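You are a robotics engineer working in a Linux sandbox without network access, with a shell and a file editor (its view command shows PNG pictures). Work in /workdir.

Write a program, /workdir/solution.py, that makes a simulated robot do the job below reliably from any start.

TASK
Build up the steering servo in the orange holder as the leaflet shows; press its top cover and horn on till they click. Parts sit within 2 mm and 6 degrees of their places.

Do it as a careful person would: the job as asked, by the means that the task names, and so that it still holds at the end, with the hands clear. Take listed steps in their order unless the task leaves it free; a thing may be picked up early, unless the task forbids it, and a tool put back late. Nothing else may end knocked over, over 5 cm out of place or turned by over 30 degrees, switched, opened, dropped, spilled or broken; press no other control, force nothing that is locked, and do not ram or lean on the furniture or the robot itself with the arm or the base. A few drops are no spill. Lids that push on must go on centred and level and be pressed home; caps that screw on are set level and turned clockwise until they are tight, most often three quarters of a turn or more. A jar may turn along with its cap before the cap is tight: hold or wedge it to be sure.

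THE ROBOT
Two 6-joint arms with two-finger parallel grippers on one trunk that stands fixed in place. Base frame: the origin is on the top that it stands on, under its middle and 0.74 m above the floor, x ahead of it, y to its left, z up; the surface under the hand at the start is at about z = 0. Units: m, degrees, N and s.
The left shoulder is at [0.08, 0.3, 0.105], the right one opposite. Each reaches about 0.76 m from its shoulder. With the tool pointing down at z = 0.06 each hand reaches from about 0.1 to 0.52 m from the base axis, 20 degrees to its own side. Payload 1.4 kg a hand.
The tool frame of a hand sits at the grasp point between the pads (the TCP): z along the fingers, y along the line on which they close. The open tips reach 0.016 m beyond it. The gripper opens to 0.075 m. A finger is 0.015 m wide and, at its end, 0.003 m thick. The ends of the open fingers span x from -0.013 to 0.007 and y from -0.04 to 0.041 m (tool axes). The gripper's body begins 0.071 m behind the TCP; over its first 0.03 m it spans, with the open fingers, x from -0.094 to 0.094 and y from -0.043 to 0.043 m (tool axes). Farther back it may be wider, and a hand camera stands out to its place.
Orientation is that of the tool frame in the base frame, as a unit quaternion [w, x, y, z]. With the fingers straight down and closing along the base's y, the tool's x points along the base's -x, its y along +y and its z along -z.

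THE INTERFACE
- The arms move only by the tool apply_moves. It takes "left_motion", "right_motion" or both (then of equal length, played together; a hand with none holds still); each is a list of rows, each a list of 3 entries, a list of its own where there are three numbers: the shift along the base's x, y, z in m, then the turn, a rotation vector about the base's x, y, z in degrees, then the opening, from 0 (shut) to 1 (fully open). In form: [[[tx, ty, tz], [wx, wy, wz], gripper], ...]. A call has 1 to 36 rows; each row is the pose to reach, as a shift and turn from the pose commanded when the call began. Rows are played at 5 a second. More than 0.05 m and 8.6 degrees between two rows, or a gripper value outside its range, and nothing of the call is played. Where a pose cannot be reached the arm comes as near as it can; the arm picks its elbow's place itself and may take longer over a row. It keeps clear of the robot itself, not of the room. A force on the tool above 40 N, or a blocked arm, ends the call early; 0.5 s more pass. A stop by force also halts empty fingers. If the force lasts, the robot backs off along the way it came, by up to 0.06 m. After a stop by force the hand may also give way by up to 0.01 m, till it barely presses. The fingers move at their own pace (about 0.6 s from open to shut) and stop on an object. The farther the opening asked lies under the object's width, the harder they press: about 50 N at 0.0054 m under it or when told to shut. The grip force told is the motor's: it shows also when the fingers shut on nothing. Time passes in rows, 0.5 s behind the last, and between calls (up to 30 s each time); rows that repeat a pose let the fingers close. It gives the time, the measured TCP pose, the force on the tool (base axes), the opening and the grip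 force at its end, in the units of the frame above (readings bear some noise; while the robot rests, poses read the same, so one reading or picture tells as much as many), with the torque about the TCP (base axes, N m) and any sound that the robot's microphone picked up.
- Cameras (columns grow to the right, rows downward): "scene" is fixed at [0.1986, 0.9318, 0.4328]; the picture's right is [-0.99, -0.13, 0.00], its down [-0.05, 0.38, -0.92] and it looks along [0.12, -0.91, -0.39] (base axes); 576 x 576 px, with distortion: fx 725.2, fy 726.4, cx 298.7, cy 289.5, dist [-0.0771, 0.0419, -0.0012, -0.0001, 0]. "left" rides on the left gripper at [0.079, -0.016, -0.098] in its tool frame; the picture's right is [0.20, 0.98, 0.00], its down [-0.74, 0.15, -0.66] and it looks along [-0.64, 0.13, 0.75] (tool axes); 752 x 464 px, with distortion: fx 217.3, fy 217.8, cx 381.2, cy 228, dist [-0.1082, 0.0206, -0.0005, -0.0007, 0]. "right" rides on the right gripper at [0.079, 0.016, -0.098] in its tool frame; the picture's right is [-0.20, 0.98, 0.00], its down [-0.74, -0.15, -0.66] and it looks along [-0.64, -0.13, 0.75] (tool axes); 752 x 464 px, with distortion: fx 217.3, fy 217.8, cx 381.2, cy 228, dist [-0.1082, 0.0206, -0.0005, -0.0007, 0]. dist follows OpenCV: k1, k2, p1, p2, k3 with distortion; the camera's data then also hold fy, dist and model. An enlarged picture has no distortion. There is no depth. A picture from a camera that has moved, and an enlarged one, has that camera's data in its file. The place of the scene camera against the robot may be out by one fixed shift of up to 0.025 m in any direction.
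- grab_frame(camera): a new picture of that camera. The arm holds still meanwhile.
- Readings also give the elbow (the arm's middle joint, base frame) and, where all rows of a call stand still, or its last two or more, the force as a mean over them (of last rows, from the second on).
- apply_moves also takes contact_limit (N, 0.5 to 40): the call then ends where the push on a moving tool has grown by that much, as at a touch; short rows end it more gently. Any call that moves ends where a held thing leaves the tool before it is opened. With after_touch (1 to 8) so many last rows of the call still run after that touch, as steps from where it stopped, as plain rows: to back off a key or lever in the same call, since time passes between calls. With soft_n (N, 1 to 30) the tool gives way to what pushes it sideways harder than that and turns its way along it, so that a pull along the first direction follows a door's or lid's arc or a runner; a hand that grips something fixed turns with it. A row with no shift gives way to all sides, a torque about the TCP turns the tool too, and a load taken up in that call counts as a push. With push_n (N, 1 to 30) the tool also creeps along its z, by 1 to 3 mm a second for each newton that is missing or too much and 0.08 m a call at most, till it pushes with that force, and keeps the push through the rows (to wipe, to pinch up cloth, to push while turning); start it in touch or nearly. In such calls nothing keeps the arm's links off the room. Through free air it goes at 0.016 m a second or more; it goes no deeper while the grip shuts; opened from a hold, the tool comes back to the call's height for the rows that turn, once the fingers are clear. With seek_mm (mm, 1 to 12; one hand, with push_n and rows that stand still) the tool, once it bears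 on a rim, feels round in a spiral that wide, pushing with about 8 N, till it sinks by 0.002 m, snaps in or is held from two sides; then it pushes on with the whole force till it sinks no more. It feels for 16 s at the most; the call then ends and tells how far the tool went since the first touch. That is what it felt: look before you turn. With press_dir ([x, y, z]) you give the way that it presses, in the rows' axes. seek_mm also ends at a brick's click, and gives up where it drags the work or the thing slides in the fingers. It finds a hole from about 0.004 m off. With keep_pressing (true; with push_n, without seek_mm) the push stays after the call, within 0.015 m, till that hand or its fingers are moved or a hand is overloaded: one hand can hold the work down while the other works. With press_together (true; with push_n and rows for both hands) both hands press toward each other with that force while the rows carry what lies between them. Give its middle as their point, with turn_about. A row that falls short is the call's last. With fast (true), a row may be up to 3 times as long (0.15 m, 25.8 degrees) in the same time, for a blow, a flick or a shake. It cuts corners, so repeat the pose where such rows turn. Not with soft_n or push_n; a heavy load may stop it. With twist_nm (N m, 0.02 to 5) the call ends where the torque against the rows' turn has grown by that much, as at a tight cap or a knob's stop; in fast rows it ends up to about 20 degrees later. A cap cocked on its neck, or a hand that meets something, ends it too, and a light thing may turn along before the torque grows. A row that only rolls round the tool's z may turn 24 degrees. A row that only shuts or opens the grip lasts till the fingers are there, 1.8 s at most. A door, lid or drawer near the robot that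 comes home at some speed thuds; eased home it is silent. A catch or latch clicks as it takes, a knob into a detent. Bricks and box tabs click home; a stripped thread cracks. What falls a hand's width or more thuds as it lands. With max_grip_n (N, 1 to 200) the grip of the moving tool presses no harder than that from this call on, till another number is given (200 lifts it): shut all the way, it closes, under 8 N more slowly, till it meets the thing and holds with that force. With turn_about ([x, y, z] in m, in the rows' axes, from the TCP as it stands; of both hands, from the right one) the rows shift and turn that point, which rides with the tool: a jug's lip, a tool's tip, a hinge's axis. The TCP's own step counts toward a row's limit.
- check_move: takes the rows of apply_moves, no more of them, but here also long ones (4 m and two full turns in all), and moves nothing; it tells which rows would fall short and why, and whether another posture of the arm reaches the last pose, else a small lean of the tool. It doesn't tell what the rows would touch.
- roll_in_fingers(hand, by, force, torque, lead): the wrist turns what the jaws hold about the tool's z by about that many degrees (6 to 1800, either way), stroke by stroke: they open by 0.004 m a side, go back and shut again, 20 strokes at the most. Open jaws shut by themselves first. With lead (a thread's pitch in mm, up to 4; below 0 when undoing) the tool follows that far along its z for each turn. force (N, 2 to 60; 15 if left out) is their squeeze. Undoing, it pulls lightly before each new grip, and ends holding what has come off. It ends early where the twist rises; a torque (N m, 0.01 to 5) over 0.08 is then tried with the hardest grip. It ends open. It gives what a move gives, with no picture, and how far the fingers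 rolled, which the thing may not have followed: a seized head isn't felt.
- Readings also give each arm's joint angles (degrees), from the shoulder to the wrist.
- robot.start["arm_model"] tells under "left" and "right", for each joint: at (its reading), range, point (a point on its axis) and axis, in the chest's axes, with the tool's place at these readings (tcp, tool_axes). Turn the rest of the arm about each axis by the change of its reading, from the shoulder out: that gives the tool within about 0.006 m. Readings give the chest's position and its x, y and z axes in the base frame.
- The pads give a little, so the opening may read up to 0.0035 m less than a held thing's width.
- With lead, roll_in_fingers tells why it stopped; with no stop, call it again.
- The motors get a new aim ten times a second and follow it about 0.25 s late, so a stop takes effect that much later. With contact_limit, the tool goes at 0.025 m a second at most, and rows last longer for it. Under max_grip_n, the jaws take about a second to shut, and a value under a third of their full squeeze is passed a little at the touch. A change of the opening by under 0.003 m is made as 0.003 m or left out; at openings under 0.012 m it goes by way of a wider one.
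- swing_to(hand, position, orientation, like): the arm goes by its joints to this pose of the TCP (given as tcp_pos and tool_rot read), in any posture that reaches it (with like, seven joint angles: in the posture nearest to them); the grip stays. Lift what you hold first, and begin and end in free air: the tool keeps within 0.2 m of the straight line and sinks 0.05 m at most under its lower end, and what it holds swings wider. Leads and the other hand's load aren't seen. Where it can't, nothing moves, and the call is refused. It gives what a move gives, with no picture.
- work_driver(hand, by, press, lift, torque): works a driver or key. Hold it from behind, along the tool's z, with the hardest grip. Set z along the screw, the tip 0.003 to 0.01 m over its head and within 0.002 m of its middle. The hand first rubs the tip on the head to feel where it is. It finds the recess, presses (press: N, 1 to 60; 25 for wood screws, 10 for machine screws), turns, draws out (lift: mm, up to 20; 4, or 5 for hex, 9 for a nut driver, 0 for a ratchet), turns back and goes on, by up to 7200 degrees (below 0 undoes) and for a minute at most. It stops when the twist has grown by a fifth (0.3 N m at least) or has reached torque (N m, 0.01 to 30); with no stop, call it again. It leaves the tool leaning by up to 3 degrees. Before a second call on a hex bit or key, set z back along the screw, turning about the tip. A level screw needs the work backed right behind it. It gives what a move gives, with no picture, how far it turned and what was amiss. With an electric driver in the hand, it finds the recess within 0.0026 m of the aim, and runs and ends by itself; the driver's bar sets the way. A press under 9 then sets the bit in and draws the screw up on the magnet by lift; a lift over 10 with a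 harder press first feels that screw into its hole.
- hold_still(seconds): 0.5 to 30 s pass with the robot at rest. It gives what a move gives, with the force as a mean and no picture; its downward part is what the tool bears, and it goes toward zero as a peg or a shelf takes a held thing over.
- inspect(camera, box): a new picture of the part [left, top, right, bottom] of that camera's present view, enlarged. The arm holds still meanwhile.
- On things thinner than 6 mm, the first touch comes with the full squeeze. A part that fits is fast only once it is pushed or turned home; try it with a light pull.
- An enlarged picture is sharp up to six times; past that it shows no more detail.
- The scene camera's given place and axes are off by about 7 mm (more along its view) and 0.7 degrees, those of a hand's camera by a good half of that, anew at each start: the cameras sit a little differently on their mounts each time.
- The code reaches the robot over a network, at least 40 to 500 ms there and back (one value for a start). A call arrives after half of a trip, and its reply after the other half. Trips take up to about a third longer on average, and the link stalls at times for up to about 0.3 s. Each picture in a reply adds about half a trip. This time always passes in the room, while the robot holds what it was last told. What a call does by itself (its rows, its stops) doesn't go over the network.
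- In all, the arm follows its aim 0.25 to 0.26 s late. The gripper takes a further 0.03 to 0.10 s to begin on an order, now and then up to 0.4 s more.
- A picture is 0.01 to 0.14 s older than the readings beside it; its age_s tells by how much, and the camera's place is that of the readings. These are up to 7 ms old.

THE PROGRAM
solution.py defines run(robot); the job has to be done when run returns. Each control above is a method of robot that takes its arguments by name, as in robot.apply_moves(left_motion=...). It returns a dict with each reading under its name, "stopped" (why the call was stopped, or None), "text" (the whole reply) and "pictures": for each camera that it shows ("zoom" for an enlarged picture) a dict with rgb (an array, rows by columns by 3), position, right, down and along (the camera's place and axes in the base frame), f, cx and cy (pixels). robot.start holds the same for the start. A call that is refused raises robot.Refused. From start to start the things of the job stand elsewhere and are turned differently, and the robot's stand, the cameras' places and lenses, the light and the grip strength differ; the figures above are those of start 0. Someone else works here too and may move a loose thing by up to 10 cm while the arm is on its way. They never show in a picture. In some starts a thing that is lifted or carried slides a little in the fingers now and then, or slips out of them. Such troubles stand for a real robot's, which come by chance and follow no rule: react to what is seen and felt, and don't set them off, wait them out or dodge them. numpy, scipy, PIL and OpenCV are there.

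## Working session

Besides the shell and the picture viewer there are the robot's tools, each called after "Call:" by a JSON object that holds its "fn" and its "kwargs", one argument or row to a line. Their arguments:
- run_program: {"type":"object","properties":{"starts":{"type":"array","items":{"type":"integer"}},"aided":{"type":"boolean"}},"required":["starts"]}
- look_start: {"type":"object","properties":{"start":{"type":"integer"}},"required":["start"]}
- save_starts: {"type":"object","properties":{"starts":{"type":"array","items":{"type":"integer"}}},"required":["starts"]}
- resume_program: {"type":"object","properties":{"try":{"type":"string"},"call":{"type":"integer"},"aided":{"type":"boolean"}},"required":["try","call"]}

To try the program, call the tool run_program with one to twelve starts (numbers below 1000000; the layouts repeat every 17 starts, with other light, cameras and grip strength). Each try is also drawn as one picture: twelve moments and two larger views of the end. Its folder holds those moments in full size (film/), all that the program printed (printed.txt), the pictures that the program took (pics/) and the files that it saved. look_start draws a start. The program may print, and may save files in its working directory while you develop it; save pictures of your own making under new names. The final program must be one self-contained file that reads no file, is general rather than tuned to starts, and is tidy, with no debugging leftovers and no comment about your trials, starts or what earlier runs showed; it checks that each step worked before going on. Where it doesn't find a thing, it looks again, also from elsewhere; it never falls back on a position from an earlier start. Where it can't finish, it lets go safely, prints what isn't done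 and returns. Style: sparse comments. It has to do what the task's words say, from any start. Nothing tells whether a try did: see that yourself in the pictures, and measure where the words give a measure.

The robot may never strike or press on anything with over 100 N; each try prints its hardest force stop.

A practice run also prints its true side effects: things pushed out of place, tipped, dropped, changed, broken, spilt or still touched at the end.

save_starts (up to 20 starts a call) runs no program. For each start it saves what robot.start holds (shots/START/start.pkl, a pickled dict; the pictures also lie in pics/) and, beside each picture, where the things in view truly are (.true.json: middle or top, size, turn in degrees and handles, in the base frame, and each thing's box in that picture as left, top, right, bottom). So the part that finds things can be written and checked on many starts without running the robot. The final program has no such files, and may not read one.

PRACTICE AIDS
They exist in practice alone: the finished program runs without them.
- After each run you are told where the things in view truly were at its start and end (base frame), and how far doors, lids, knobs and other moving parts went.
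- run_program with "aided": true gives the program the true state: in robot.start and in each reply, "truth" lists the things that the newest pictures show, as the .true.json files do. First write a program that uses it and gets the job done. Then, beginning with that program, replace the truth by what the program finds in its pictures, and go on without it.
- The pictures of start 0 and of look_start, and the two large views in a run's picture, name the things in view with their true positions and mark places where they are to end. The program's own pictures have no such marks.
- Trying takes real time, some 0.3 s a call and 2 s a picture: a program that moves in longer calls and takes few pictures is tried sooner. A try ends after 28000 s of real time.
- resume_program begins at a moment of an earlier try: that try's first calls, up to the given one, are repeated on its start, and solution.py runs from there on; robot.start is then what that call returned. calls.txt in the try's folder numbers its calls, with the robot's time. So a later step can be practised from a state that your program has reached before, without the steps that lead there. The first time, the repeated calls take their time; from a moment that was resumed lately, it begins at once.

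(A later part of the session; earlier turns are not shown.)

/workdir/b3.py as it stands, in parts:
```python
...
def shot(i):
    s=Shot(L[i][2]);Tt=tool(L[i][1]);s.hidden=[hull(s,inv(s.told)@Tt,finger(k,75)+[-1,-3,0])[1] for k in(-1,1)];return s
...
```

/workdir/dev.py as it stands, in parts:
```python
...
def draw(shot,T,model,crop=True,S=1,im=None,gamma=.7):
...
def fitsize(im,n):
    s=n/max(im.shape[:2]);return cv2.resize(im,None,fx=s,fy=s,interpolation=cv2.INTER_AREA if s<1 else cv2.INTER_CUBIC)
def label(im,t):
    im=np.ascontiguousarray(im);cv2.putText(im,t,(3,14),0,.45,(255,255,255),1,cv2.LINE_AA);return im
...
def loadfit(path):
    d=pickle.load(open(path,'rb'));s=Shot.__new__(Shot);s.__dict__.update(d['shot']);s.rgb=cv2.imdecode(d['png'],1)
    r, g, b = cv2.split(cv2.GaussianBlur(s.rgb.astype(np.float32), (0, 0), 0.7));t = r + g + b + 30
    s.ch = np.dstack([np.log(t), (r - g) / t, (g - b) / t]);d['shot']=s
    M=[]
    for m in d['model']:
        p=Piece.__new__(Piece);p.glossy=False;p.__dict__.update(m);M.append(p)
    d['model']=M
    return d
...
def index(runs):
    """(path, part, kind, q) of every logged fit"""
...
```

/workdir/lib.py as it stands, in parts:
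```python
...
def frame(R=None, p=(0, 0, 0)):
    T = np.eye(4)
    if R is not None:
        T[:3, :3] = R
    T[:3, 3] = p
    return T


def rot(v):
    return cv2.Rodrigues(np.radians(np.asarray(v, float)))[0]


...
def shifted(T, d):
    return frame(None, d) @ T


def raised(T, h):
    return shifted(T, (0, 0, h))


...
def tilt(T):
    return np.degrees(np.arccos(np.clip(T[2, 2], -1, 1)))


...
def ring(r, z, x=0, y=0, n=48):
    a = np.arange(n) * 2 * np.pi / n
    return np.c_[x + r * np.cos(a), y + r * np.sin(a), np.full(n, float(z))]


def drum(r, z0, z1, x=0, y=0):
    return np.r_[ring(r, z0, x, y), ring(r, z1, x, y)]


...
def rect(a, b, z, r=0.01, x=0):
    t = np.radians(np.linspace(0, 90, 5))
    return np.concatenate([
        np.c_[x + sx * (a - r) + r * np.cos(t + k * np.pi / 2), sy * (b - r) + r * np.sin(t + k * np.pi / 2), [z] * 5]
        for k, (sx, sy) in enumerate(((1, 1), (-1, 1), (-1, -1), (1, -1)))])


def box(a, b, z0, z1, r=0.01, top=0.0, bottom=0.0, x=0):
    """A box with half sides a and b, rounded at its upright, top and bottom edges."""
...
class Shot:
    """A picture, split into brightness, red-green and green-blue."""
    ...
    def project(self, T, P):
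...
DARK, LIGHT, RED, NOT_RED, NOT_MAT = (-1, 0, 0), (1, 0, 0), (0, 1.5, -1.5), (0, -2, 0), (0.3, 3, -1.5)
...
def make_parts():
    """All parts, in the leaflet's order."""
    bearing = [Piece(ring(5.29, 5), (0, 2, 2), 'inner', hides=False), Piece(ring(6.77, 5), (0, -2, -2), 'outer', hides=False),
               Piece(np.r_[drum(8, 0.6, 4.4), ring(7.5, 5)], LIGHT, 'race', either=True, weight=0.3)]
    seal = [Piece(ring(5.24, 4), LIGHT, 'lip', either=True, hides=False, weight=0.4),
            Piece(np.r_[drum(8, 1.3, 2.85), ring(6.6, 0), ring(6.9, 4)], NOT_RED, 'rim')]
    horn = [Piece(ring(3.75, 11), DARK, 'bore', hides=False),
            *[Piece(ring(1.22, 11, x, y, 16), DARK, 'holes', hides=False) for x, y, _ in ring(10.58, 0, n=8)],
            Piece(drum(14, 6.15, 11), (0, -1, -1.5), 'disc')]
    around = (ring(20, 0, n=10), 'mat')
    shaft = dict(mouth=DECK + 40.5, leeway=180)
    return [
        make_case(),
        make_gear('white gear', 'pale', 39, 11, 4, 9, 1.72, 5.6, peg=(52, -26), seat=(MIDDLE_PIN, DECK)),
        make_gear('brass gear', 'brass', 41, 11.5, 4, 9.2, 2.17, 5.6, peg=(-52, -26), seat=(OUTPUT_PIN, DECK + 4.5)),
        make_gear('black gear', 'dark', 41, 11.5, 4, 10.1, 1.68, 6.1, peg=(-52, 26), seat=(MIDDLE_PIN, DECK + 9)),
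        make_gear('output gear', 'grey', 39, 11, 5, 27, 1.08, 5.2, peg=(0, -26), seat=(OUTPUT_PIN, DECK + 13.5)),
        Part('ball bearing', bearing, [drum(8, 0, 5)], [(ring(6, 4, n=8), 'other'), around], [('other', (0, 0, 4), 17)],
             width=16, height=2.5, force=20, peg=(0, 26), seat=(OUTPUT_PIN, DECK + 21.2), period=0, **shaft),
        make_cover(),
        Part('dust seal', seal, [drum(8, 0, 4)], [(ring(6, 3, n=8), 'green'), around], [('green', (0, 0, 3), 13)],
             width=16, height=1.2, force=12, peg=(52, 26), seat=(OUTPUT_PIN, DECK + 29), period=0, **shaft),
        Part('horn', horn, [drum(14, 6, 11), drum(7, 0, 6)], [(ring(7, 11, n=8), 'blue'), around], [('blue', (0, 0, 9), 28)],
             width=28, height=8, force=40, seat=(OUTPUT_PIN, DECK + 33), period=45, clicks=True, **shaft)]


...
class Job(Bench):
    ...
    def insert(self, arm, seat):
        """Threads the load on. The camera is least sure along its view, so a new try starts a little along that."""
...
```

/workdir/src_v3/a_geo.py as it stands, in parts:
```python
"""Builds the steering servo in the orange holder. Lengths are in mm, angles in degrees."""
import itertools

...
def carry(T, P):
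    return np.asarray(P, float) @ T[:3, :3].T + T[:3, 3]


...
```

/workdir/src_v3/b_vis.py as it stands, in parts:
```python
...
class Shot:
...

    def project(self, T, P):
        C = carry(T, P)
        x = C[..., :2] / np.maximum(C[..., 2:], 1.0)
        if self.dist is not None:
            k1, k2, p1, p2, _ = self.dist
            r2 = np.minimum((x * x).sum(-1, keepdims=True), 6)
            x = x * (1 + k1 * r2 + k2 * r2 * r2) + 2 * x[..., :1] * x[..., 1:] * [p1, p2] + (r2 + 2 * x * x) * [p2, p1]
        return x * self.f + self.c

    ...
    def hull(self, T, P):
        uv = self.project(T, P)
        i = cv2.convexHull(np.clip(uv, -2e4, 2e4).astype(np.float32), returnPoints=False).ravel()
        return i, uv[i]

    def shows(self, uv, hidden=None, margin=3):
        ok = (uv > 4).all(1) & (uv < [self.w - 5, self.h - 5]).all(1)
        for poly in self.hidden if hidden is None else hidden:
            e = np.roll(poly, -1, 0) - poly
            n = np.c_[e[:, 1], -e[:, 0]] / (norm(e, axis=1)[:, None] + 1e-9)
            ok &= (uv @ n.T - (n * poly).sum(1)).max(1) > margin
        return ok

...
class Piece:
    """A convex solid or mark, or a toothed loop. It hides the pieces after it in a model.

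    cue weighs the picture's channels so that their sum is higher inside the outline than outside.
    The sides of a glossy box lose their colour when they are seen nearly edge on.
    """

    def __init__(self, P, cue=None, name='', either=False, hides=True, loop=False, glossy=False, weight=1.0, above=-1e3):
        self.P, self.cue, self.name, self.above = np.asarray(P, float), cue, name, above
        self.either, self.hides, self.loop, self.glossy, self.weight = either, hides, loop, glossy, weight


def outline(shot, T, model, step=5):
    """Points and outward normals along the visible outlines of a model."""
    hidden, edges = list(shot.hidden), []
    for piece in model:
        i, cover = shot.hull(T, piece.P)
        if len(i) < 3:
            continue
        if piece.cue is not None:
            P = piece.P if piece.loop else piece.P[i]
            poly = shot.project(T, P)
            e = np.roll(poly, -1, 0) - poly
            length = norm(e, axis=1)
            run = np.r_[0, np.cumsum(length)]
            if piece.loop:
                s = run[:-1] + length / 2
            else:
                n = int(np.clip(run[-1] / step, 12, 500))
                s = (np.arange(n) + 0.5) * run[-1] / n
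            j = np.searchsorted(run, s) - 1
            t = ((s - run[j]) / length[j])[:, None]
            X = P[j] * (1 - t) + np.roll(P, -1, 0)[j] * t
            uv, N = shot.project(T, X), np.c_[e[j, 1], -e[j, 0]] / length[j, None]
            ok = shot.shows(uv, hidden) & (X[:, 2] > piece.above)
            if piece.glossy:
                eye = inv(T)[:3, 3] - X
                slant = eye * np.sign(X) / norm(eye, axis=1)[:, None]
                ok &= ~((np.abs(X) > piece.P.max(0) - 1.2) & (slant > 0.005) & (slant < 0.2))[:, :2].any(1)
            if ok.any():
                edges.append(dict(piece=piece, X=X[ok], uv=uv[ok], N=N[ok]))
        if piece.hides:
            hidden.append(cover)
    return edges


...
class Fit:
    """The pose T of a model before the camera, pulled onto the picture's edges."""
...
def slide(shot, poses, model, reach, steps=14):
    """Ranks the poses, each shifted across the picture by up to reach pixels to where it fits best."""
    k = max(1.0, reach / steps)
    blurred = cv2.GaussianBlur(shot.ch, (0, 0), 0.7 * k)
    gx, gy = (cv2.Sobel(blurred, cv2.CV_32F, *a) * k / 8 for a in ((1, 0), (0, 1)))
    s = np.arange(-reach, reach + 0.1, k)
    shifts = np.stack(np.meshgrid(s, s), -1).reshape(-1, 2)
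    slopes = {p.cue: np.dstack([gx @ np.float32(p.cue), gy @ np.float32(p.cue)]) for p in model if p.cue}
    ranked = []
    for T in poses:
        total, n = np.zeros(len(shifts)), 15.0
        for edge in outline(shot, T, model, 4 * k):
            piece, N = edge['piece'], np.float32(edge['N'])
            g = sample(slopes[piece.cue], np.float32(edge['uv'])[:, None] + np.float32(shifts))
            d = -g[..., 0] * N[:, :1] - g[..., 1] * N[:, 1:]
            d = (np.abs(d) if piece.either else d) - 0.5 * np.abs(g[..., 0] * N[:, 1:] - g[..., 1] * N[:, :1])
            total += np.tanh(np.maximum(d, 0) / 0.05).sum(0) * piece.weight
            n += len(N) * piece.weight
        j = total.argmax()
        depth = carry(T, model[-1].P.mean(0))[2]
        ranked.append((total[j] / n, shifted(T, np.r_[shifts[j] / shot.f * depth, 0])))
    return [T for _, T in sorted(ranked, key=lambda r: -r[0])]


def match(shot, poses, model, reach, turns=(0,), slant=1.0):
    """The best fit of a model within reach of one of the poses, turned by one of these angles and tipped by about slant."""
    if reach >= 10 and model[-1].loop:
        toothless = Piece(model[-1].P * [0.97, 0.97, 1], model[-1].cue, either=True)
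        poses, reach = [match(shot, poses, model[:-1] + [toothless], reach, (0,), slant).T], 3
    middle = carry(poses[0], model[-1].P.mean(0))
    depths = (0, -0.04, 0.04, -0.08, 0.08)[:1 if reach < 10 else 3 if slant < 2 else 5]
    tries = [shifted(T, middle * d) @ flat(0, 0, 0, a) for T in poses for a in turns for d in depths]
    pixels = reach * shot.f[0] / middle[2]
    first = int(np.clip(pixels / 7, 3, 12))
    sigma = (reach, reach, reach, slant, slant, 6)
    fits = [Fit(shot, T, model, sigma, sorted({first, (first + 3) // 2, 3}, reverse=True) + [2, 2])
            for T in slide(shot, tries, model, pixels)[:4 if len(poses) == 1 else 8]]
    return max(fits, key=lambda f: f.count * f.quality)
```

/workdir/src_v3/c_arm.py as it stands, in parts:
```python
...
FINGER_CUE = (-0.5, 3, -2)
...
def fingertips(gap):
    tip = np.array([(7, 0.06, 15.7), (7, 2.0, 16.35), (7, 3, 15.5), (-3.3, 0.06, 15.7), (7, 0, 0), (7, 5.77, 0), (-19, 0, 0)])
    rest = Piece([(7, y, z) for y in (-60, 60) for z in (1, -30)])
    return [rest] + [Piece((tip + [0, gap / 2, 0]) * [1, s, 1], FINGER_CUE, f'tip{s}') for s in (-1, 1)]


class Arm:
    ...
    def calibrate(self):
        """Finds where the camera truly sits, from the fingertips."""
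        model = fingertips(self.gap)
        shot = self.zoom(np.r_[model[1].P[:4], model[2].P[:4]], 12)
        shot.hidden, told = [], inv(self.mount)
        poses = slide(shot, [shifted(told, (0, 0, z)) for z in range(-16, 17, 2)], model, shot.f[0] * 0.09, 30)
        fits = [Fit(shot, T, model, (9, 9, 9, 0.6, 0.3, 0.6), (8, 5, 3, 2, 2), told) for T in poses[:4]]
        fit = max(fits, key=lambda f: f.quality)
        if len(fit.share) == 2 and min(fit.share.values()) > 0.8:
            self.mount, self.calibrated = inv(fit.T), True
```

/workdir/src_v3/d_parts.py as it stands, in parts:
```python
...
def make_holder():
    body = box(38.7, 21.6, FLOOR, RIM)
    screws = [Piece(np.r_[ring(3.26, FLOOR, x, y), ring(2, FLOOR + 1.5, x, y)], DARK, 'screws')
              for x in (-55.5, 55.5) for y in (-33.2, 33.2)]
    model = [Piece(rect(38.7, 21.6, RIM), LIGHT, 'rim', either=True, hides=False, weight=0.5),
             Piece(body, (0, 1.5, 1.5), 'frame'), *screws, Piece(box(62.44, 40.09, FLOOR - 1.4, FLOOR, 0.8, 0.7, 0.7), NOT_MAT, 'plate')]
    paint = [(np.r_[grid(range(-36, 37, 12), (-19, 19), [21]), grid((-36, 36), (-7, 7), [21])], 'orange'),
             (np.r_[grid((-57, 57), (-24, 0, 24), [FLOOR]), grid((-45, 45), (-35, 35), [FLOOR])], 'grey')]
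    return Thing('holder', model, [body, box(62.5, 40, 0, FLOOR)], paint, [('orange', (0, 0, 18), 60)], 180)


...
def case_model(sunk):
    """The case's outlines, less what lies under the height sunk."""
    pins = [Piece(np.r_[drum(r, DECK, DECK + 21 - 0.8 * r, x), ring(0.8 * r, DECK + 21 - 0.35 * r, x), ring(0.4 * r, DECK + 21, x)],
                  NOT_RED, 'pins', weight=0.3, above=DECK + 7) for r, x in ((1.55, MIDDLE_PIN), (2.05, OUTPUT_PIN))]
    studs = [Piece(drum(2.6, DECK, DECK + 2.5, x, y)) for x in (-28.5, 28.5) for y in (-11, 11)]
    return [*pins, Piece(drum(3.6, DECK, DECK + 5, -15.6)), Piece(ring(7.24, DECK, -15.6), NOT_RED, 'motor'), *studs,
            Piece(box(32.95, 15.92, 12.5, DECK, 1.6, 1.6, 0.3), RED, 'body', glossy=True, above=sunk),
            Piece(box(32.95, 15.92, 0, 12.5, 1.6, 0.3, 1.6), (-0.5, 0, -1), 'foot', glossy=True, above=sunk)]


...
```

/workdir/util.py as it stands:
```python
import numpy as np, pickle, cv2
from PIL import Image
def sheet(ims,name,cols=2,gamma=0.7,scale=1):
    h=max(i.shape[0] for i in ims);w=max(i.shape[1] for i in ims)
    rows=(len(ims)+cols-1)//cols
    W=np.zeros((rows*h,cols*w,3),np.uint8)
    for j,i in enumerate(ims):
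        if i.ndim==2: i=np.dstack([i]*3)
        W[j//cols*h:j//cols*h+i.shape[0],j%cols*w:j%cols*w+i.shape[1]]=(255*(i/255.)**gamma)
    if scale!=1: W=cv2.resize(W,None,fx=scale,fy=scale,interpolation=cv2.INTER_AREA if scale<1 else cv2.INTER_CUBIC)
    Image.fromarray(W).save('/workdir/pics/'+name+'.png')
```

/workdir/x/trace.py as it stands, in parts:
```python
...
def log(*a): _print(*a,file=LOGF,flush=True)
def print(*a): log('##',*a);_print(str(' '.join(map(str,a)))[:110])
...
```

Call:
{"fn": "run_program", "kwargs": {
  "starts": [0,2,3,5,7,8,10,11],
  "aided": true
}}

```text
start 0: the program ran to its end; ended at 274 s after 241 calls; force stops 0; side effects: none; picture: runs/024_start0/film.png
truly, at the start (base frame, m): servo case middle [0.268, -0.006, 0.03], turned 123.0 degrees; servo gear middle [0.356, 0.273, 0.024], turned -123.0 degrees; servo gear middle [0.413, 0.36, 0.025], turned -123.0 degrees; servo gear middle [0.457, 0.331, 0.025], turned -123.0 degrees; output gear middle [0.385, 0.317, 0.034], turned -123.0 degrees; ball bearing middle [0.428, 0.288, 0.023], turned -123.0 degrees; dust seal middle [0.399, 0.245, 0.022], turned -123.0 degrees; servo top cover middle [0.221, -0.107, 0.015], turned 56.0 degrees; servo horn middle [0.324, 0.209, 0.006], turned -69.0 degrees; peg block middle [0.406, 0.302, 0.013], turned -123.0 degrees; notebook middle [0.191, -0.438, 0.007], turned -143.0 degrees; leaflet middle [0.562, 0.001, 0.133], turned -126.0 degrees
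truly, at the end (base frame, m): servo case middle [0.266, -0.005, 0.03], turned 123.0 degrees; servo gear middle [0.355, 0.256, 0.016], turned -138.0 degrees; servo gear middle [0.393, 0.336, 0.018], turned 72.0 degrees; servo gear middle [0.464, 0.24, 0.007], turned -93.0 degrees; output gear middle [0.384, 0.296, 0.026], turned -136.0 degrees; ball bearing middle [0.429, 0.286, 0.025], turned -132.0 degrees; dust seal middle [0.37, 0.218, 0.002], turned -153.0 degrees; servo top cover middle [0.261, -0.129, 0.016], turned 62.0 degrees; servo horn middle [0.316, 0.183, 0.006], turned -100.0 degrees; notebook middle [0.191, -0.438, 0.007], turned -143.0 degrees; leaflet middle [0.562, 0.001, 0.133], turned -126.0 degrees; peg block middle [0.407, 0.302, 0.013], turned -124.0 degrees
white  tilt 0 z [0.012, 0.021] d 17 B
brass  tilt 180 z [0.012, 0.021] d 8 B
black  tilt 137 z [-0.005, 0.02] d 53 B
output tilt 0 z [0.012, 0.039] d 25 B
the ball bearing is not where it was
the ball bearing is not where it was
top co tilt 90 z [0.0, 0.032] d 59 
dust s tilt 0 z [0.0, 0.004] d 19 
horn tilt 0 z [0.0, 0.011] d 13 
case tilt 0 z [0.0, 0.059] d 14

start 2: the program ran to its end; ended at 339 s after 246 calls; force stops 0; side effects: none; picture: runs/024_start2/film.png
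truly, at the start (base frame, m): servo case middle [0.416, -0.355, 0.03], turned -92.0 degrees; servo gear middle [0.13, -0.004, 0.024], turned -125.0 degrees; servo gear middle [0.19, 0.081, 0.025], turned -125.0 degrees; servo gear middle [0.233, 0.051, 0.025], turned -125.0 degrees; output gear middle [0.16, 0.039, 0.034], turned -125.0 degrees; ball bearing middle [0.202, 0.008, 0.023], turned -125.0 degrees; dust seal middle [0.172, -0.034, 0.022], turned -125.0 degrees; servo top cover middle [0.26, -0.313, 0.015], turned 149.0 degrees; servo horn middle [0.331, -0.232, 0.006], turned -75.0 degrees; parts bin middle [0.605, 0.315, 0.063], turned -86.0 degrees; leaflet middle [0.579, -0.127, 0.133], turned -81.0 degrees; peg block middle [0.181, 0.024, 0.013], turned -125.0 degrees; thumb nut middle [0.32, 0.665, 0.006], turned -90.0 degrees; notebook middle [0.595, -0.625, 0.007], turned -98.0 degrees; thumb nut middle [0.27, 0.665, 0.006], turned -90.0 degrees; white body shell middle [0.605, 0.671, 0.043], turned 90.0 degrees
truly, at the end (base frame, m): servo case middle [0.324, -0.274, 0.02], turned -85.0 degrees; servo gear middle [0.16, -0.017, 0.016], turned -130.0 degrees; servo gear middle [0.272, -0.03, 0.005], turned -116.0 degrees; servo gear middle [0.268, 0.002, 0.005], turned -119.0 degrees; output gear middle [0.238, -0.028, 0.014], turned -118.0 degrees; ball bearing middle [0.215, -0.009, 0.015], turned -143.0 degrees; dust seal middle [0.181, -0.076, 0.008], turned -26.0 degrees; servo top cover middle [0.259, -0.311, 0.015], turned 147.0 degrees; servo horn middle [0.309, -0.314, 0.006], turned 42.0 degrees; leaflet middle [0.579, -0.127, 0.133], turned -81.0 degrees; peg block middle [0.181, 0.024, 0.013], turned -125.0 degrees; thumb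 nut middle [0.27, 0.665, 0.006], turned -90.0 degrees; thumb nut middle [0.32, 0.665, 0.006], turned -90.0 degrees; finned controller middle [0.205, 0.695, 0.011], turned -90.0 degrees; motor heat sink middle [0.12, 0.695, 0.025], turned -90.0 degrees; parts bin middle [0.605, 0.315, 0.063], turned -86.0 degrees
white  tilt 38 z [0.01, 0.035] d 42 
brass  tilt 0 z [0.0, 0.009] d 14 
black  tilt 0 z [0.0, 0.01] d 38 
output tilt 0 z [0.0, 0.027] d 32 
ball b tilt 0 z [0.012, 0.017] d 8 
top co tilt 0 z [0.0, 0.029] d 17 
dust s tilt 90 z [-0.001, 0.017] d 35 B
horn tilt 180 z [0.0, 0.011] d 139 
case tilt 81 z [0.0, 0.041] d 81

start 3: the program ran to its end; ended at 298 s after 209 calls; force stops 0; side effects: none; picture: runs/024_start3/film.png
truly, at the start (base frame, m): servo case middle [0.303, -0.019, 0.03], turned 35.0 degrees; servo gear middle [0.424, 0.221, 0.024], turned -130.0 degrees; servo gear middle [0.49, 0.301, 0.025], turned -130.0 degrees; servo gear middle [0.531, 0.268, 0.025], turned -130.0 degrees; output gear middle [0.457, 0.261, 0.034], turned -130.0 degrees; ball bearing middle [0.497, 0.228, 0.023], turned -130.0 degrees; dust seal middle [0.464, 0.188, 0.022], turned -130.0 degrees; servo top cover middle [0.18, 0.179, 0.015], turned 107.0 degrees; servo horn middle [0.185, -0.043, 0.006], turned -156.0 degrees; peg block middle [0.477, 0.245, 0.013], turned -130.0 degrees; notebook middle [0.191, -0.438, 0.007], turned -143.0 degrees; leaflet middle [0.521, -0.047, 0.133], turned -140.0 degrees
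truly, at the end (base frame, m): servo case middle [0.219, 0.053, 0.016], turned -31.0 degrees; servo gear middle [0.411, 0.21, 0.016], turned -142.0 degrees; servo gear middle [0.482, 0.285, 0.017], turned -137.0 degrees; servo gear middle [0.485, 0.221, 0.024], turned -154.0 degrees; output gear middle [0.441, 0.237, 0.026], turned -144.0 degrees; dust seal middle [0.423, 0.157, 0.002], turned -157.0 degrees; servo top cover middle [0.288, 0.244, 0.016], turned 110.0 degrees; servo horn middle [0.217, -0.008, 0.006], turned -125.0 degrees; leaflet middle [0.521, -0.047, 0.133], turned -140.0 degrees; peg block middle [0.477, 0.245, 0.013], turned -130.0 degrees
white  tilt 0 z [0.012, 0.021] d 22 
brass  tilt 0 z [0.012, 0.021] d 30 B
black  tilt 53 z [0.012, 0.037] d 29 B
output tilt 0 z [0.012, 0.039] d 27 B
the ball bearing is not where it was
the ball bearing is not where it was
top co tilt 90 z [0.0, 0.032] d 128 
dust s tilt 0 z [0.0, 0.004] d 20 
horn tilt 0 z [0.0, 0.011] d 18 
case tilt 90 z [0.0, 0.032] d 102

start 5: the program ran to its end; ended at 262 s after 218 calls; force stops 0; side effects: none; picture: runs/024_start5/film.png
truly, at the start (base frame, m): servo case middle [0.271, 0.162, 0.03], turned -113.0 degrees; servo gear middle [0.487, 0.25, 0.024], turned -132.0 degrees; servo gear middle [0.557, 0.327, 0.025], turned -132.0 degrees; servo gear middle [0.595, 0.292, 0.025], turned -132.0 degrees; output gear middle [0.522, 0.289, 0.034], turned -132.0 degrees; ball bearing middle [0.56, 0.254, 0.023], turned -132.0 degrees; dust seal middle [0.525, 0.215, 0.022], turned -132.0 degrees; servo top cover middle [0.171, -0.094, 0.015], turned 84.0 degrees; servo horn middle [0.275, 0.046, 0.006], turned 101.0 degrees; notebook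 middle [0.262, -0.368, 0.007], turned -143.0 degrees; peg block middle [0.541, 0.271, 0.013], turned -132.0 degrees; leaflet middle [0.465, -0.055, 0.133], turned -132.0 degrees
truly, at the end (base frame, m): servo case middle [0.366, 0.164, 0.054], turned -131.0 degrees; servo gear middle [0.418, 0.218, 0.01], turned -154.0 degrees; servo gear middle [0.595, 0.292, 0.025], turned -133.0 degrees; output gear middle [0.482, 0.365, 0.008], turned -44.0 degrees; ball bearing middle [0.41, 0.266, 0.003], turned -109.0 degrees; dust seal middle [0.521, 0.215, 0.023], turned -117.0 degrees; servo top cover middle [0.264, -0.076, 0.015], turned 126.0 degrees; servo horn middle [0.342, 0.099, 0.006], turned -174.0 degrees; notebook middle [0.262, -0.368, 0.007], turned -143.0 degrees; peg block middle [0.541, 0.271, 0.013], turned -132.0 degrees; leaflet middle [0.464, -0.054, 0.133], turned -132.0 degrees
white  tilt 0 z [0.006, 0.015] d 41 
brass  tilt 0 z [0.0, 0.009] d 95 B
black  tilt 0 z [0.02, 0.03] d 64 B
output tilt 110 z [-0.011, 0.027] d 129 B
ball b tilt 180 z [0.0, 0.005] d 107 
top co tilt 180 z [0.0, 0.029] d 56 
the dust seal is not where it was
the dust seal is not where it was
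horn tilt 180 z [0.0, 0.011] d 66 
case tilt 0 z [0.024, 0.083] d 24

start 7: the program ran to its end; ended at 289 s after 238 calls; force stops 0; side effects: none; picture: runs/024_start7/film.png
truly, at the start (base frame, m): servo case middle [0.125, 0.073, 0.03], turned -23.0 degrees; servo gear middle [0.417, 0.356, 0.024], turned -155.0 degrees; servo gear middle [0.511, 0.4, 0.025], turned -155.0 degrees; servo gear middle [0.534, 0.353, 0.025], turned -155.0 degrees; output gear middle [0.464, 0.378, 0.034], turned -155.0 degrees; ball bearing middle [0.486, 0.331, 0.023], turned -155.0 degrees; dust seal middle [0.439, 0.309, 0.022], turned -155.0 degrees; servo top cover middle [0.285, 0.264, 0.015], turned 10.0 degrees; servo horn middle [0.283, 0.143, 0.006], turned -164.0 degrees; peg block middle [0.475, 0.355, 0.013], turned -155.0 degrees; notebook middle [0.226, -0.403, 0.007], turned -143.0 degrees; leaflet middle [0.5, 0.014, 0.133], turned -117.0 degrees
truly, at the end (base frame, m): servo case middle [0.179, 0.092, 0.03], turned -53.0 degrees; servo gear middle [0.423, 0.329, 0.016], turned 174.0 degrees; servo gear middle [0.51, 0.375, 0.017], turned -153.0 degrees; servo gear middle [0.465, 0.235, 0.005], turned -154.0 degrees; output gear middle [0.462, 0.264, 0.008], turned -150.0 degrees; dust seal middle [0.396, 0.211, 0.002], turned -133.0 degrees; servo top cover middle [0.3, 0.401, 0.015], turned -2.0 degrees; servo horn middle [0.297, 0.133, 0.012], turned -137.0 degrees; notebook middle [0.226, -0.403, 0.007], turned -143.0 degrees; leaflet middle [0.5, 0.014, 0.133], turned -117.0 degrees; peg block middle [0.475, 0.355, 0.013], turned -155.0 degrees
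white  tilt 143 z [0.006, 0.031] d 27 B
brass  tilt 0 z [0.012, 0.021] d 60 B
black  tilt 0 z [0.0, 0.01] d 16 
output tilt 110 z [-0.009, 0.024] d 34 
ball b tilt 90 z [-0.002, 0.018] d 44 
top co tilt 0 z [0.0, 0.029] d 142 
cannot get the fingers round the dust seal
dust s tilt 0 z [0.0, 0.004] d 40 
horn tilt 0 z [0.006, 0.017] d 19 
case tilt 0 z [0.0, 0.059] d 36

start 8: the program ran to its end; ended at 250 s after 219 calls; force stops 0; side effects: none; picture: runs/024_start8/film.png
truly, at the start (base frame, m): servo case middle [0.208, -0.164, 0.03], turned -57.0 degrees; servo gear middle [0.29, 0.295, 0.024], turned -116.0 degrees; servo gear middle [0.335, 0.389, 0.025], turned -116.0 degrees; servo gear middle [0.382, 0.366, 0.025], turned -116.0 degrees; output gear middle [0.312, 0.342, 0.034], turned -116.0 degrees; ball bearing middle [0.359, 0.319, 0.023], turned -116.0 degrees; dust seal middle [0.336, 0.272, 0.022], turned -116.0 degrees; servo top cover middle [0.199, 0.052, 0.015], turned -50.0 degrees; servo horn middle [0.122, -0.047, 0.006], turned -65.0 degrees; peg block middle [0.336, 0.33, 0.013], turned -116.0 degrees; leaflet middle [0.548, 0.182, 0.133], turned -95.0 degrees; notebook middle [0.595, -0.325, 0.007], turned -98.0 degrees; parts bin middle [0.605, 0.615, 0.063], turned -86.0 degrees
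truly, at the end (base frame, m): servo case middle [0.282, -0.028, 0.016], turned -104.0 degrees; servo gear middle [0.282, 0.224, 0.004], turned -147.0 degrees; servo gear middle [0.339, 0.362, 0.017], turned -132.0 degrees; servo gear middle [0.378, 0.305, 0.017], turned -137.0 degrees; output gear middle [0.321, 0.295, 0.026], turned -146.0 degrees; ball bearing middle [0.359, 0.286, 0.015], turned -122.0 degrees; dust seal middle [0.333, 0.253, 0.014], turned -129.0 degrees; servo top cover middle [0.18, 0.041, 0.016], turned -52.0 degrees; servo horn middle [0.211, -0.014, 0.006], turned 180.0 degrees; peg block middle [0.336, 0.33, 0.013], turned -116.0 degrees; leaflet middle [0.548, 0.182, 0.133], turned -95.0 degrees; notebook middle [0.595, -0.325, 0.007], turned -98.0 degrees
white  tilt 0 z [0.0, 0.009] d 19 
brass  tilt 0 z [0.012, 0.021] d 22 B
black  tilt 0 z [0.012, 0.022] d 36 
output tilt 0 z [0.012, 0.039] d 20 B
ball b tilt 0 z [0.012, 0.017] d 21 B
top co tilt 90 z [0.0, 0.032] d 55 
dust s tilt 0 z [0.012, 0.016] d 28 
horn tilt 180 z [0.0, 0.011] d 34 
case tilt 90 z [0.0, 0.032] d 26

start 10: the program ran to its end; ended at 246 s after 206 calls; force stops 0; side effects: none; picture: runs/024_start10/film.png
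truly, at the start (base frame, m): servo case middle [0.241, 0.071, 0.03], turned -163.0 degrees; servo gear middle [0.339, 0.37, 0.024], turned -155.0 degrees; servo gear middle [0.434, 0.413, 0.025], turned -155.0 degrees; servo gear middle [0.456, 0.366, 0.025], turned -155.0 degrees; output gear middle [0.387, 0.392, 0.034], turned -155.0 degrees; ball bearing middle [0.408, 0.344, 0.023], turned -155.0 degrees; dust seal middle [0.361, 0.323, 0.022], turned -155.0 degrees; servo top cover middle [0.311, -0.068, 0.015], turned -10.0 degrees; servo horn middle [0.139, 0.055, 0.006], turned -147.0 degrees; peg block middle [0.398, 0.368, 0.013], turned -155.0 degrees; notebook middle [0.262, -0.368, 0.007], turned -143.0 degrees; leaflet middle [0.596, 0.083, 0.133], turned -115.0 degrees
truly, at the end (base frame, m): servo case middle [0.241, 0.071, 0.03], turned -163.0 degrees; servo gear middle [0.304, 0.386, 0.024], turned -168.0 degrees; servo gear middle [0.389, 0.347, 0.024], turned -163.0 degrees; servo gear middle [0.503, 0.312, 0.005], turned -2.0 degrees; output gear middle [0.314, 0.273, 0.014], turned 38.0 degrees; ball bearing middle [0.347, 0.367, 0.015], turned -81.0 degrees; dust seal middle [0.316, 0.336, 0.022], turned 108.0 degrees; servo top cover middle [0.316, -0.07, 0.015], turned -7.0 degrees; servo horn middle [0.139, 0.055, 0.006], turned -147.0 degrees; peg block middle [0.36, 0.372, 0.013], turned -168.0 degrees; notebook middle [0.262, -0.368, 0.007], turned -143.0 degrees; leaflet middle [0.596, 0.083, 0.133], turned -115.0 degrees
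white  tilt 0 z [0.02, 0.029] d 47 B
brass  tilt 90 z [0.01, 0.037] d 86 
black  tilt 0 z [0.0, 0.01] d 51 
output tilt 110 z [0.002, 0.037] d 54 
ball b tilt 0 z [0.012, 0.017] d 82 
top co tilt 0 z [0.0, 0.029] d 3 
cannot get the fingers round the dust seal
cannot get the fingers round the dust seal
horn Trouble('the left arm cannot get there')
case Trouble('the left arm cannot get there')

start 11: the program ran to its end; ended at 317 s after 345 calls; force stops 0; side effects: none; picture: runs/024_start11/film.png
truly, at the start (base frame, m): servo case middle [0.194, 0.109, 0.03], turned -138.0 degrees; servo gear middle [0.393, 0.262, 0.024], turned -170.0 degrees; servo gear middle [0.495, 0.281, 0.025], turned -170.0 degrees; servo gear middle [0.504, 0.229, 0.025], turned -170.0 degrees; output gear middle [0.444, 0.271, 0.034], turned -170.0 degrees; ball bearing middle [0.453, 0.22, 0.023], turned -170.0 degrees; dust seal middle [0.402, 0.211, 0.022], turned -170.0 degrees; servo top cover middle [0.226, 0.024, 0.015], turned 118.0 degrees; servo horn middle [0.093, 0.0, 0.006], turned -55.0 degrees; peg block middle [0.448, 0.246, 0.013], turned -170.0 degrees; notebook middle [0.191, -0.438, 0.007], turned -143.0 degrees; leaflet middle [0.516, -0.032, 0.133], turned -134.0 degrees
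truly, at the end (base frame, m): servo case middle [0.133, 0.282, 0.016], turned -175.0 degrees; servo gear middle [0.349, 0.149, 0.01], turned -147.0 degrees; servo gear middle [0.474, 0.24, 0.017], turned -177.0 degrees; servo gear middle [0.426, 0.146, 0.005], turned -82.0 degrees; output gear middle [0.42, 0.28, 0.02], turned -69.0 degrees; ball bearing middle [0.426, 0.176, 0.003], turned -147.0 degrees; dust seal middle [0.361, 0.133, 0.008], turned -71.0 degrees; servo top cover middle [0.26, -0.033, 0.016], turned 133.0 degrees; servo horn middle [0.148, -0.021, 0.006], turned 124.0 degrees; notebook middle [0.191, -0.438, 0.007], turned -143.0 degrees; peg block middle [0.448, 0.246, 0.013], turned -170.0 degrees; leaflet middle [0.516, -0.032, 0.133], turned -134.0 degrees
white  tilt 0 z [0.006, 0.015] d 40 
brass  tilt 0 z [0.012, 0.021] d 35 B
black  tilt 180 z [0.0, 0.01] d 41 
the output gear slipped out of the fingers
cannot find the output gear
ball b tilt 180 z [0.0, 0.005] d 16 
top co tilt 90 z [0.0, 0.032] d 77 
dust s tilt 180 z [0.006, 0.01] d 29 
horn tilt 180 z [0.0, 0.011] d 30 
case tilt 90 z [0.0, 0.032] d 267
```

```bash
cd /workdir && cat > dd.py <<'E'
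from dev import *
def unpack(d):
    s=Shot.__new__(Shot);s.__dict__.update(d);s.rgb=cv2.imdecode(d['rgb'],1)
    r, g, b = cv2.split(cv2.GaussianBlur(s.rgb.astype(np.float32), (0, 0), 0.7));t = r + g + b + 30
    s.ch = np.dstack([np.log(t), (r - g) / t, (g - b) / t]);return s
def drops(pat='runs/02[34]_start*'):
    out=[]
    for p in sorted(glob.glob(pat+'/drops.pkl')):
        for r in pickle.load(open(p,'rb')):
            for k,s in enumerate(r['shots']): out.append(dict(s,part=r['part'],last=r['last'],id=p.split('start')[1].split('/')[0]+'ab'[k],k=k))
    return out
if __name__=='__main__':
    D=[d for d in drops() if d['truth']['tilt']>5 and d['k']==0];ims=[]
    for d in sorted(D,key=lambda d:d['part']):
        s=unpack(d['zoom']);c=s.project(inv(d['camera']),np.array([d['truth']['centre']])*1e3)[0];w=int(s.f[0]/norm(d['camera'][:3,3]-np.array(d['truth']['centre'])*1e3)*(55 if d['part'] in('case','top cover') else 28))
        im=cv2.getRectSubPix(s.rgb,(2*w,2*w),tuple(map(float,c)));ims.append(label(fitsize(im,200),f"{d['id']} {d['part'][:6]} {d['truth']['tilt']}"))
    print(len(ims));sheet(ims,'a',7,.7)
E
python3 dd.py
```

```text
30
```

View /workdir/pics/a.png

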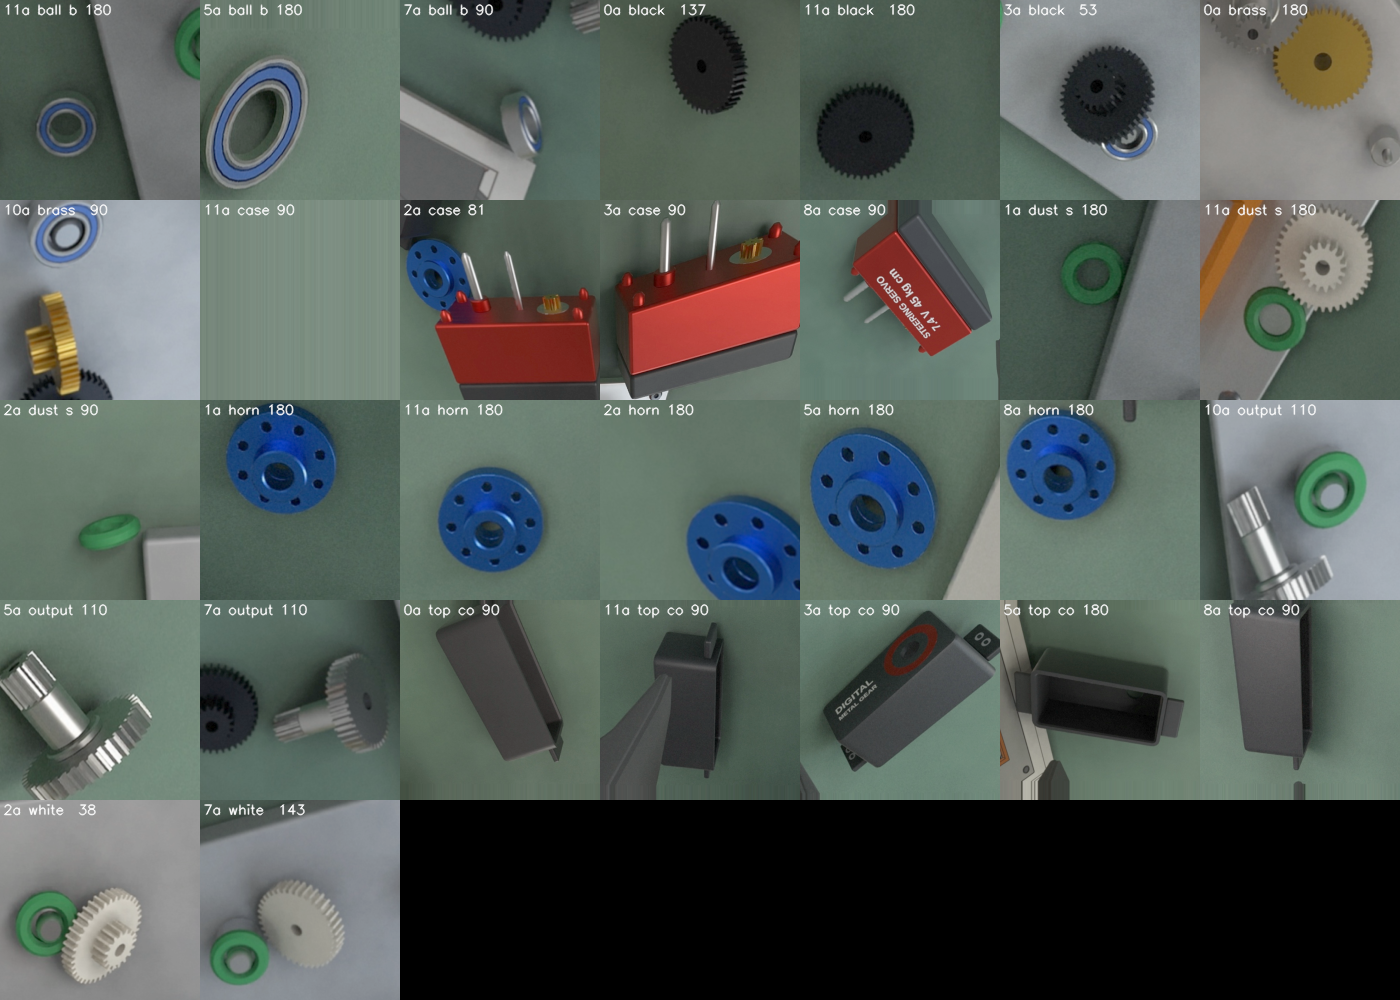

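```bash
cd /workdir && python3 - <<'E'
import re
s=open('src/b_vis.py').read()
s=s.replace('''    def project(self, T, P):
        C = carry(T, P)''','''    def shrunk(self, k):
        small = copy.copy(self)
        small.rgb = cv2.resize(self.rgb, None, fx=k, fy=k, interpolation=cv2.INTER_AREA)
        small.h, small.w = small.rgb.shape[:2]
        small.f, small.c, small.hidden = self.f * k, (self.c + 0.5) * k - 0.5, [poly * k for poly in self.hidden]
        small.ch = cv2.resize(self.ch, None, fx=k, fy=k, interpolation=cv2.INTER_AREA)
        return small

    def project(self, T, P):
        C = carry(T, P)''')
s=s.replace('''    """A convex solid or mark, or a toothed loop. It hides the pieces after it in a model.

    cue weighs''','''    """A convex solid, a mark on the top (face 1) or underside (face -1), or a toothed loop. A model lists them from the top down.

    cue weighs''')
s=s.replace('''either=False, hides=True, loop=False, glossy=False, weight=1.0, above=-1e3):
        self.P, self.cue, self.name, self.above = np.asarray(P, float), cue, name, above
        self.either, self.hides, self.loop, self.glossy, self.weight = either, hides, loop, glossy, weight''','''either=False, face=0, loop=False, glossy=False, weight=1.0, above=-1e3):
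        self.P, self.cue, self.name, self.above = np.asarray(P, float), cue, name, above
        self.either, self.face, self.loop, self.glossy, self.weight = either, face, loop, glossy, weight''')
s=s.replace('''    hidden, edges = list(shot.hidden), []
    for piece in model:
        i, cover = shot.hull(T, piece.P)
        if len(i) < 3:
            continue
''','''    hidden, edges, eye = list(shot.hidden), [], inv(T)[:3, 3]
    for piece in model if eye[2] > 0 else model[::-1]:
        i, cover = shot.hull(T, piece.P)
        if len(i) < 3 or piece.face and piece.face * (eye[2] - piece.P[0, 2]) < 0.15 * norm(eye):
            continue
''')
s=s.replace('''                eye = inv(T)[:3, 3] - X
                slant = eye * np.sign(X) / norm(eye, axis=1)[:, None]
''','''                slant = (eye - X) * np.sign(X) / norm(eye - X, axis=1)[:, None]
''')
s=s.replace("if piece.hides:","if not piece.face:")
open('src/b_vis.py','w').write(s)
s=open('src/a_geo.py').read()
s=s.replace("import itertools","import copy\nimport itertools")
open('src/a_geo.py','w').write(s)
s=open('src/d_parts.py').read()
s=s.replace("hides=False","face=1").replace("NOT_RED, 'motor')","NOT_RED, 'motor', face=1)")
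open('src/d_parts.py','w').write(s)
s=open('dev.py').read()
s=s.replace("p.__dict__.update(m);M.append(p)","p.__dict__.update(m);p.face=m.get('face',0 if m.get('hides') else 1);M.append(p)")
open('dev.py','w').write(s)
E
grep -n "fingertips\|rest = " src/c_arm.py; python3 - <<'E'
import sys;sys.path.insert(0,'/workdir')
import pickle,numpy as np
st=pickle.load(open('/workdir/shots/4/start.pkl','rb'));print(st.keys())
E
nproc
```

```text
14:    """A tool pose; the camera looks toward yaw, and lean swings the fingertips that way."""
26:def fingertips(gap):
28:    rest = Piece([(7, y, z) for y in (-60, 60) for z in (1, -30)])
227:        """Finds where the camera truly sits, from the fingertips."""
228:        model = fingertips(self.gap)
dict_keys(['stopped', 'text', 'time', 'left_tcp_pos', 'left_tool_rot', 'left_contact_force', 'left_ft_torque', 'left_opening', 'left_finger_force', 'left_joint angles', 'left_elbow', 'right_tcp_pos', 'right_tool_rot', 'right_contact_force', 'right_ft_torque', 'right_opening', 'right_finger_force', 'right_joint angles', 'right_elbow', 'chest position', 'chest axes', 'pictures', 'arm_model'])
2
```

```bash
cd /workdir && python3 - <<'E'
s=open('src/c_arm.py').read()
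s=s.replace("return [rest] + [Piece((tip + [0, gap / 2, 0]) * [1, s, 1], FINGER_CUE, f'tip{s}') for s in (-1, 1)]","return [Piece((tip + [0, gap / 2, 0]) * [1, s, 1], FINGER_CUE, f'tip{s}') for s in (1, -1)] + [rest]")
s=s.replace("np.r_[model[1].P[:4], model[2].P[:4]]","np.r_[model[0].P[:4], model[1].P[:4]]")
open('src/c_arm.py','w').write(s)
s=open('src/b_vis.py').read()
s=s.replace('''def outline(shot''','''def middle(model):
    return np.mean([piece.P.mean(0) for piece in model if piece.cue], 0)


def outline(shot''',1)
s=s.replace("depth = carry(T, model[-1].P.mean(0))[2]","depth = carry(T, middle(model))[2]")
s=s.replace('''    if reach >= 10 and model[-1].loop:
        toothless = Piece(model[-1].P * [0.97, 0.97, 1], model[-1].cue, either=True)
        poses, reach = [match(shot, poses, model[:-1] + [toothless], reach, (0,), slant).T], 3
    middle = carry(poses[0], model[-1].P.mean(0))
''','''    if reach >= 10 and any(piece.loop for piece in model):
        toothless = [Piece(p.P * [0.97, 0.97, 1], p.cue, either=True, face=p.face) if p.loop else p for p in model]
        poses, reach = [match(shot, poses, toothless, reach, (0,), slant).T], 3
    ray = carry(poses[0], middle(model))
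''').replace("shifted(T, middle * d)","shifted(T, ray * d)").replace("shot.f[0] / middle[2]","shot.f[0] / ray[2]")
open('src/b_vis.py','w').write(s)
E
python3 build.py; cat > c1.py <<'E'
from dd import *
import sys,time
CUES={'white gear':(1,1,0),'brass gear':(0,2,2),'black gear':(-1,1,-1),'output gear':(1,3,-1.5)}
GE={'white gear':(11,4,9,1.72,5.6),'brass gear':(11.5,4,9.2,2.17,5.6),'black gear':(11.5,4,10.1,1.68,6.1),'output gear':(11,5,27,1.08,5.2)}
def rough(part):
    n=part.name
    if n in GE:
        radius,thick,tall,bore,hub=GE[n];cue=CUES[n];e=n=='output gear'
        if e: hubs=[Piece(drum(4,7.7,27),cue,'hub',either=True)]
        else: hubs=[Piece(drum(hub,thick,tall),LIGHT,'hub',either=True,weight=.5)]
        return [Piece(ring(bore,tall),DARK,'bore',either=e,face=1),*hubs,Piece(drum(radius+.6,0,thick),cue,'disc',either=e),Piece(ring(2.1 if e else bore,0),DARK,'bore',face=-1)]
    if n=='ball bearing':
        return [Piece(ring(5.29,5),(0,2,2),'inner',face=1),Piece(ring(6.77,5),(0,-2,-2),'outer',face=1),Piece(drum(8,.3,4.7),(1,3,-1.5),'race',either=True),Piece(ring(5.29,0),(0,2,2),'inner',face=-1),Piece(ring(6.77,0),(0,-2,-2),'outer',face=-1)]
    if n=='dust seal':
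        return part.model+[Piece(ring(5.24,0),LIGHT,'lip',either=True,face=-1,weight=.4)]
    if n=='horn':
        return [Piece(ring(3.75,11),DARK,'bore',face=1),Piece(drum(14,6.15,11),(0,-1,-1.5),'disc'),Piece(drum(7,0,6),LIGHT,'hub',either=True,weight=.5),Piece(ring(3.9,0),DARK,'bore',face=-1)]
    if n=='top cover':
        cue=(-0.3,4,-3);m=part.model
        return m[:3]+[Piece(box(33,15.8,0,28.7,4,2.1),cue,'body')]+[Piece(box(4.5,12,4,7,x=x),cue,'lugs') for x in(-37.5,37.5)]+[Piece(rect(31,14,0,2),DARK,'mouth',face=-1)]
    return part.model
def attitudes(part):
    if part.period==360: tips=[(t,0,0) for t in range(0,360,30)]+[(0,-25,0),(0,25,0)];turns=range(0,360,15)
    else: tips=[(t,0,0) for t in (25,50,70,90,110,135,155)[:7 if part.period else 4]];turns=range(0,360,30)
    R=[rot([0,0,a])@rot(v) for v in tips for a in turns]
    return R if part.period==360 else R+[np.eye(3)]+[rot([180,0,0])]*(part.period>0)
def tumble(shot,camera,part,p,floor,N=14,res=None):
    model=rough(part);mid=(part.points.min(0)+part.points.max(0))/2
    size=np.ptp(part.points,axis=0).max()
    k=min(1,(res or (1.6 if size>40 else 3))*carry(inv(camera),p)[2]/shot.f[0]);shot=shot.shrunk(k)
    poses=[]
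    for R in attitudes(part):
        T=frame(R,p-R@mid);T=raised(T,floor-carry(T,part.points)[:,2].min());poses.append(inv(camera)@T)
    px=22*shot.f[0]/carry(inv(camera),p)[2]
    ranked=slide(shot,poses,model,px,20)
    fits=[Fit(shot,T,model,(12,12,12,10,10,10),(6,4,3,2,2)) for T in ranked[:N]]
    return fits,model,mid
def score(f): return f.count*f.quality
if __name__=='__main__':
    parts={p.name:p for p in make_parts()};rng=np.random.default_rng(0);ims=[];bad=0;tot=0
    for d in drops():
        if sys.argv[1:] and not any(a in d['part'] for a in sys.argv[1:]): continue
        part=parts[d['part']];s=unpack(d['zoom']);t=d['truth'];c=np.array(t['centre'])*1e3;cam=d['camera']
        if not s.shows(s.project(inv(cam),c[None]),margin=10)[0]: continue
        t0=time.time();fits,model,mid=tumble(s,cam,part,c+np.r_[rng.uniform(-8,8,2),0],0 if c[2]<part.width*.6 or part.width>30 else 12)
        f=max(fits,key=score);W=cam@f.T;tl=tilt(W);e=tl-t['tilt']
        if not part.period: e=min(tl,180-tl)-min(t['tilt'],180-t['tilt'])
        err=carry(W,mid)-c;tot+=1
        wrong=abs(e)>15 or norm(err)>25
        if wrong or f.quality<.65 or len(sys.argv)>1:
            print(d['id'],d['part'][:6],t['tilt'],'%.0f'%tl,err.round(0),'q%.2f'%f.quality,f.count,'rank',fits.index(f),'%.1fs'%(time.time()-t0),'WRONG'*int(wrong))
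            if wrong or f.quality<.65: ims.append(label(fitsize(draw(f.shot,f.T,model,S=3),230),f"{d['id']} {t['tilt']} {tl:.0f} {f.quality:.2f}"))
        bad+=wrong
    print(bad,tot);sheet(ims[:30],'a',6,1)
E
time python3 c1.py
```

```text
1a ball b 0 54 [-0. -0. -4.] q0.87 67 rank 8 0.2s WRONG
0a brass  180 128 [-12.   3.   2.] q0.72 43 rank 0 0.3s WRONG
10a output 110 76 [ 0. -3.  6.] q0.55 38 rank 3 0.3s WRONG
10b output 110 52 [ 5. -2.  3.] q0.56 44 rank 7 0.3s WRONG
10b ball b 0 69 [14. -1. -2.] q0.81 58 rank 6 0.2s WRONG
11b case 90 64 [ 12. -13.  14.] q0.90 105 rank 7 1.9s WRONG
2b white  38 97 [ 6.  7. -0.] q0.66 37 rank 3 0.3s WRONG
2a brass  0 170 [-1.  6. -1.] q0.90 52 rank 5 0.3s WRONG
2a ball b 0 24 [ 1. 11. -8.] q0.95 70 rank 1 0.2s WRONG
2a dust s 90 64 [2. 7. 1.] q0.96 33 rank 2 0.2s WRONG
2a case 81 109 [ 9. 20. 22.] q0.61 55 rank 9 1.6s WRONG
3a white  0 1 [ 2.  1. -8.] q0.64 50 rank 0 0.3s 
5a white  0 4 [ 4. -7. -2.] q0.64 51 rank 8 0.3s 
5b output 110 111 [ 6. -5. -3.] q0.64 49 rank 0 0.3s 
5a ball b 180 22 [ 4. -4. -7.] q0.96 91 rank 2 0.2s WRONG
5b case 0 20 [ 4. -1. -6.] q0.64 45 rank 8 1.6s WRONG
7b white  143 128 [ 3.  0. 10.] q0.52 27 rank 8 0.3s WRONG
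7b output 110 25 [  6. -20.   3.] q0.59 48 rank 2 0.3s WRONG
7b dust s 0 58 [ 6.  5. -1.] q0.93 41 rank 0 0.2s WRONG
7a horn 0 166 [10.  2.  5.] q0.69 57 rank 0 0.3s WRONG
8a white  0 30 [-10.   3. -12.] q0.47 36 rank 12 0.3s WRONG
8a output 0 154 [-21.   7. -12.] q0.72 46 rank 12 0.3s WRONG
8a ball b 0 19 [-13.   4. -11.] q0.87 66 rank 4 0.2s WRONG
8b ball b 0 24 [-16.   8. -10.] q0.91 70 rank 2 0.2s WRONG
8b top co 90 119 [ -5.  -4. -13.] q0.42 57 rank 13 1.9s WRONG
22 146
real	1m27.657s
user	1m27.219s
sys	0m0.471s
```

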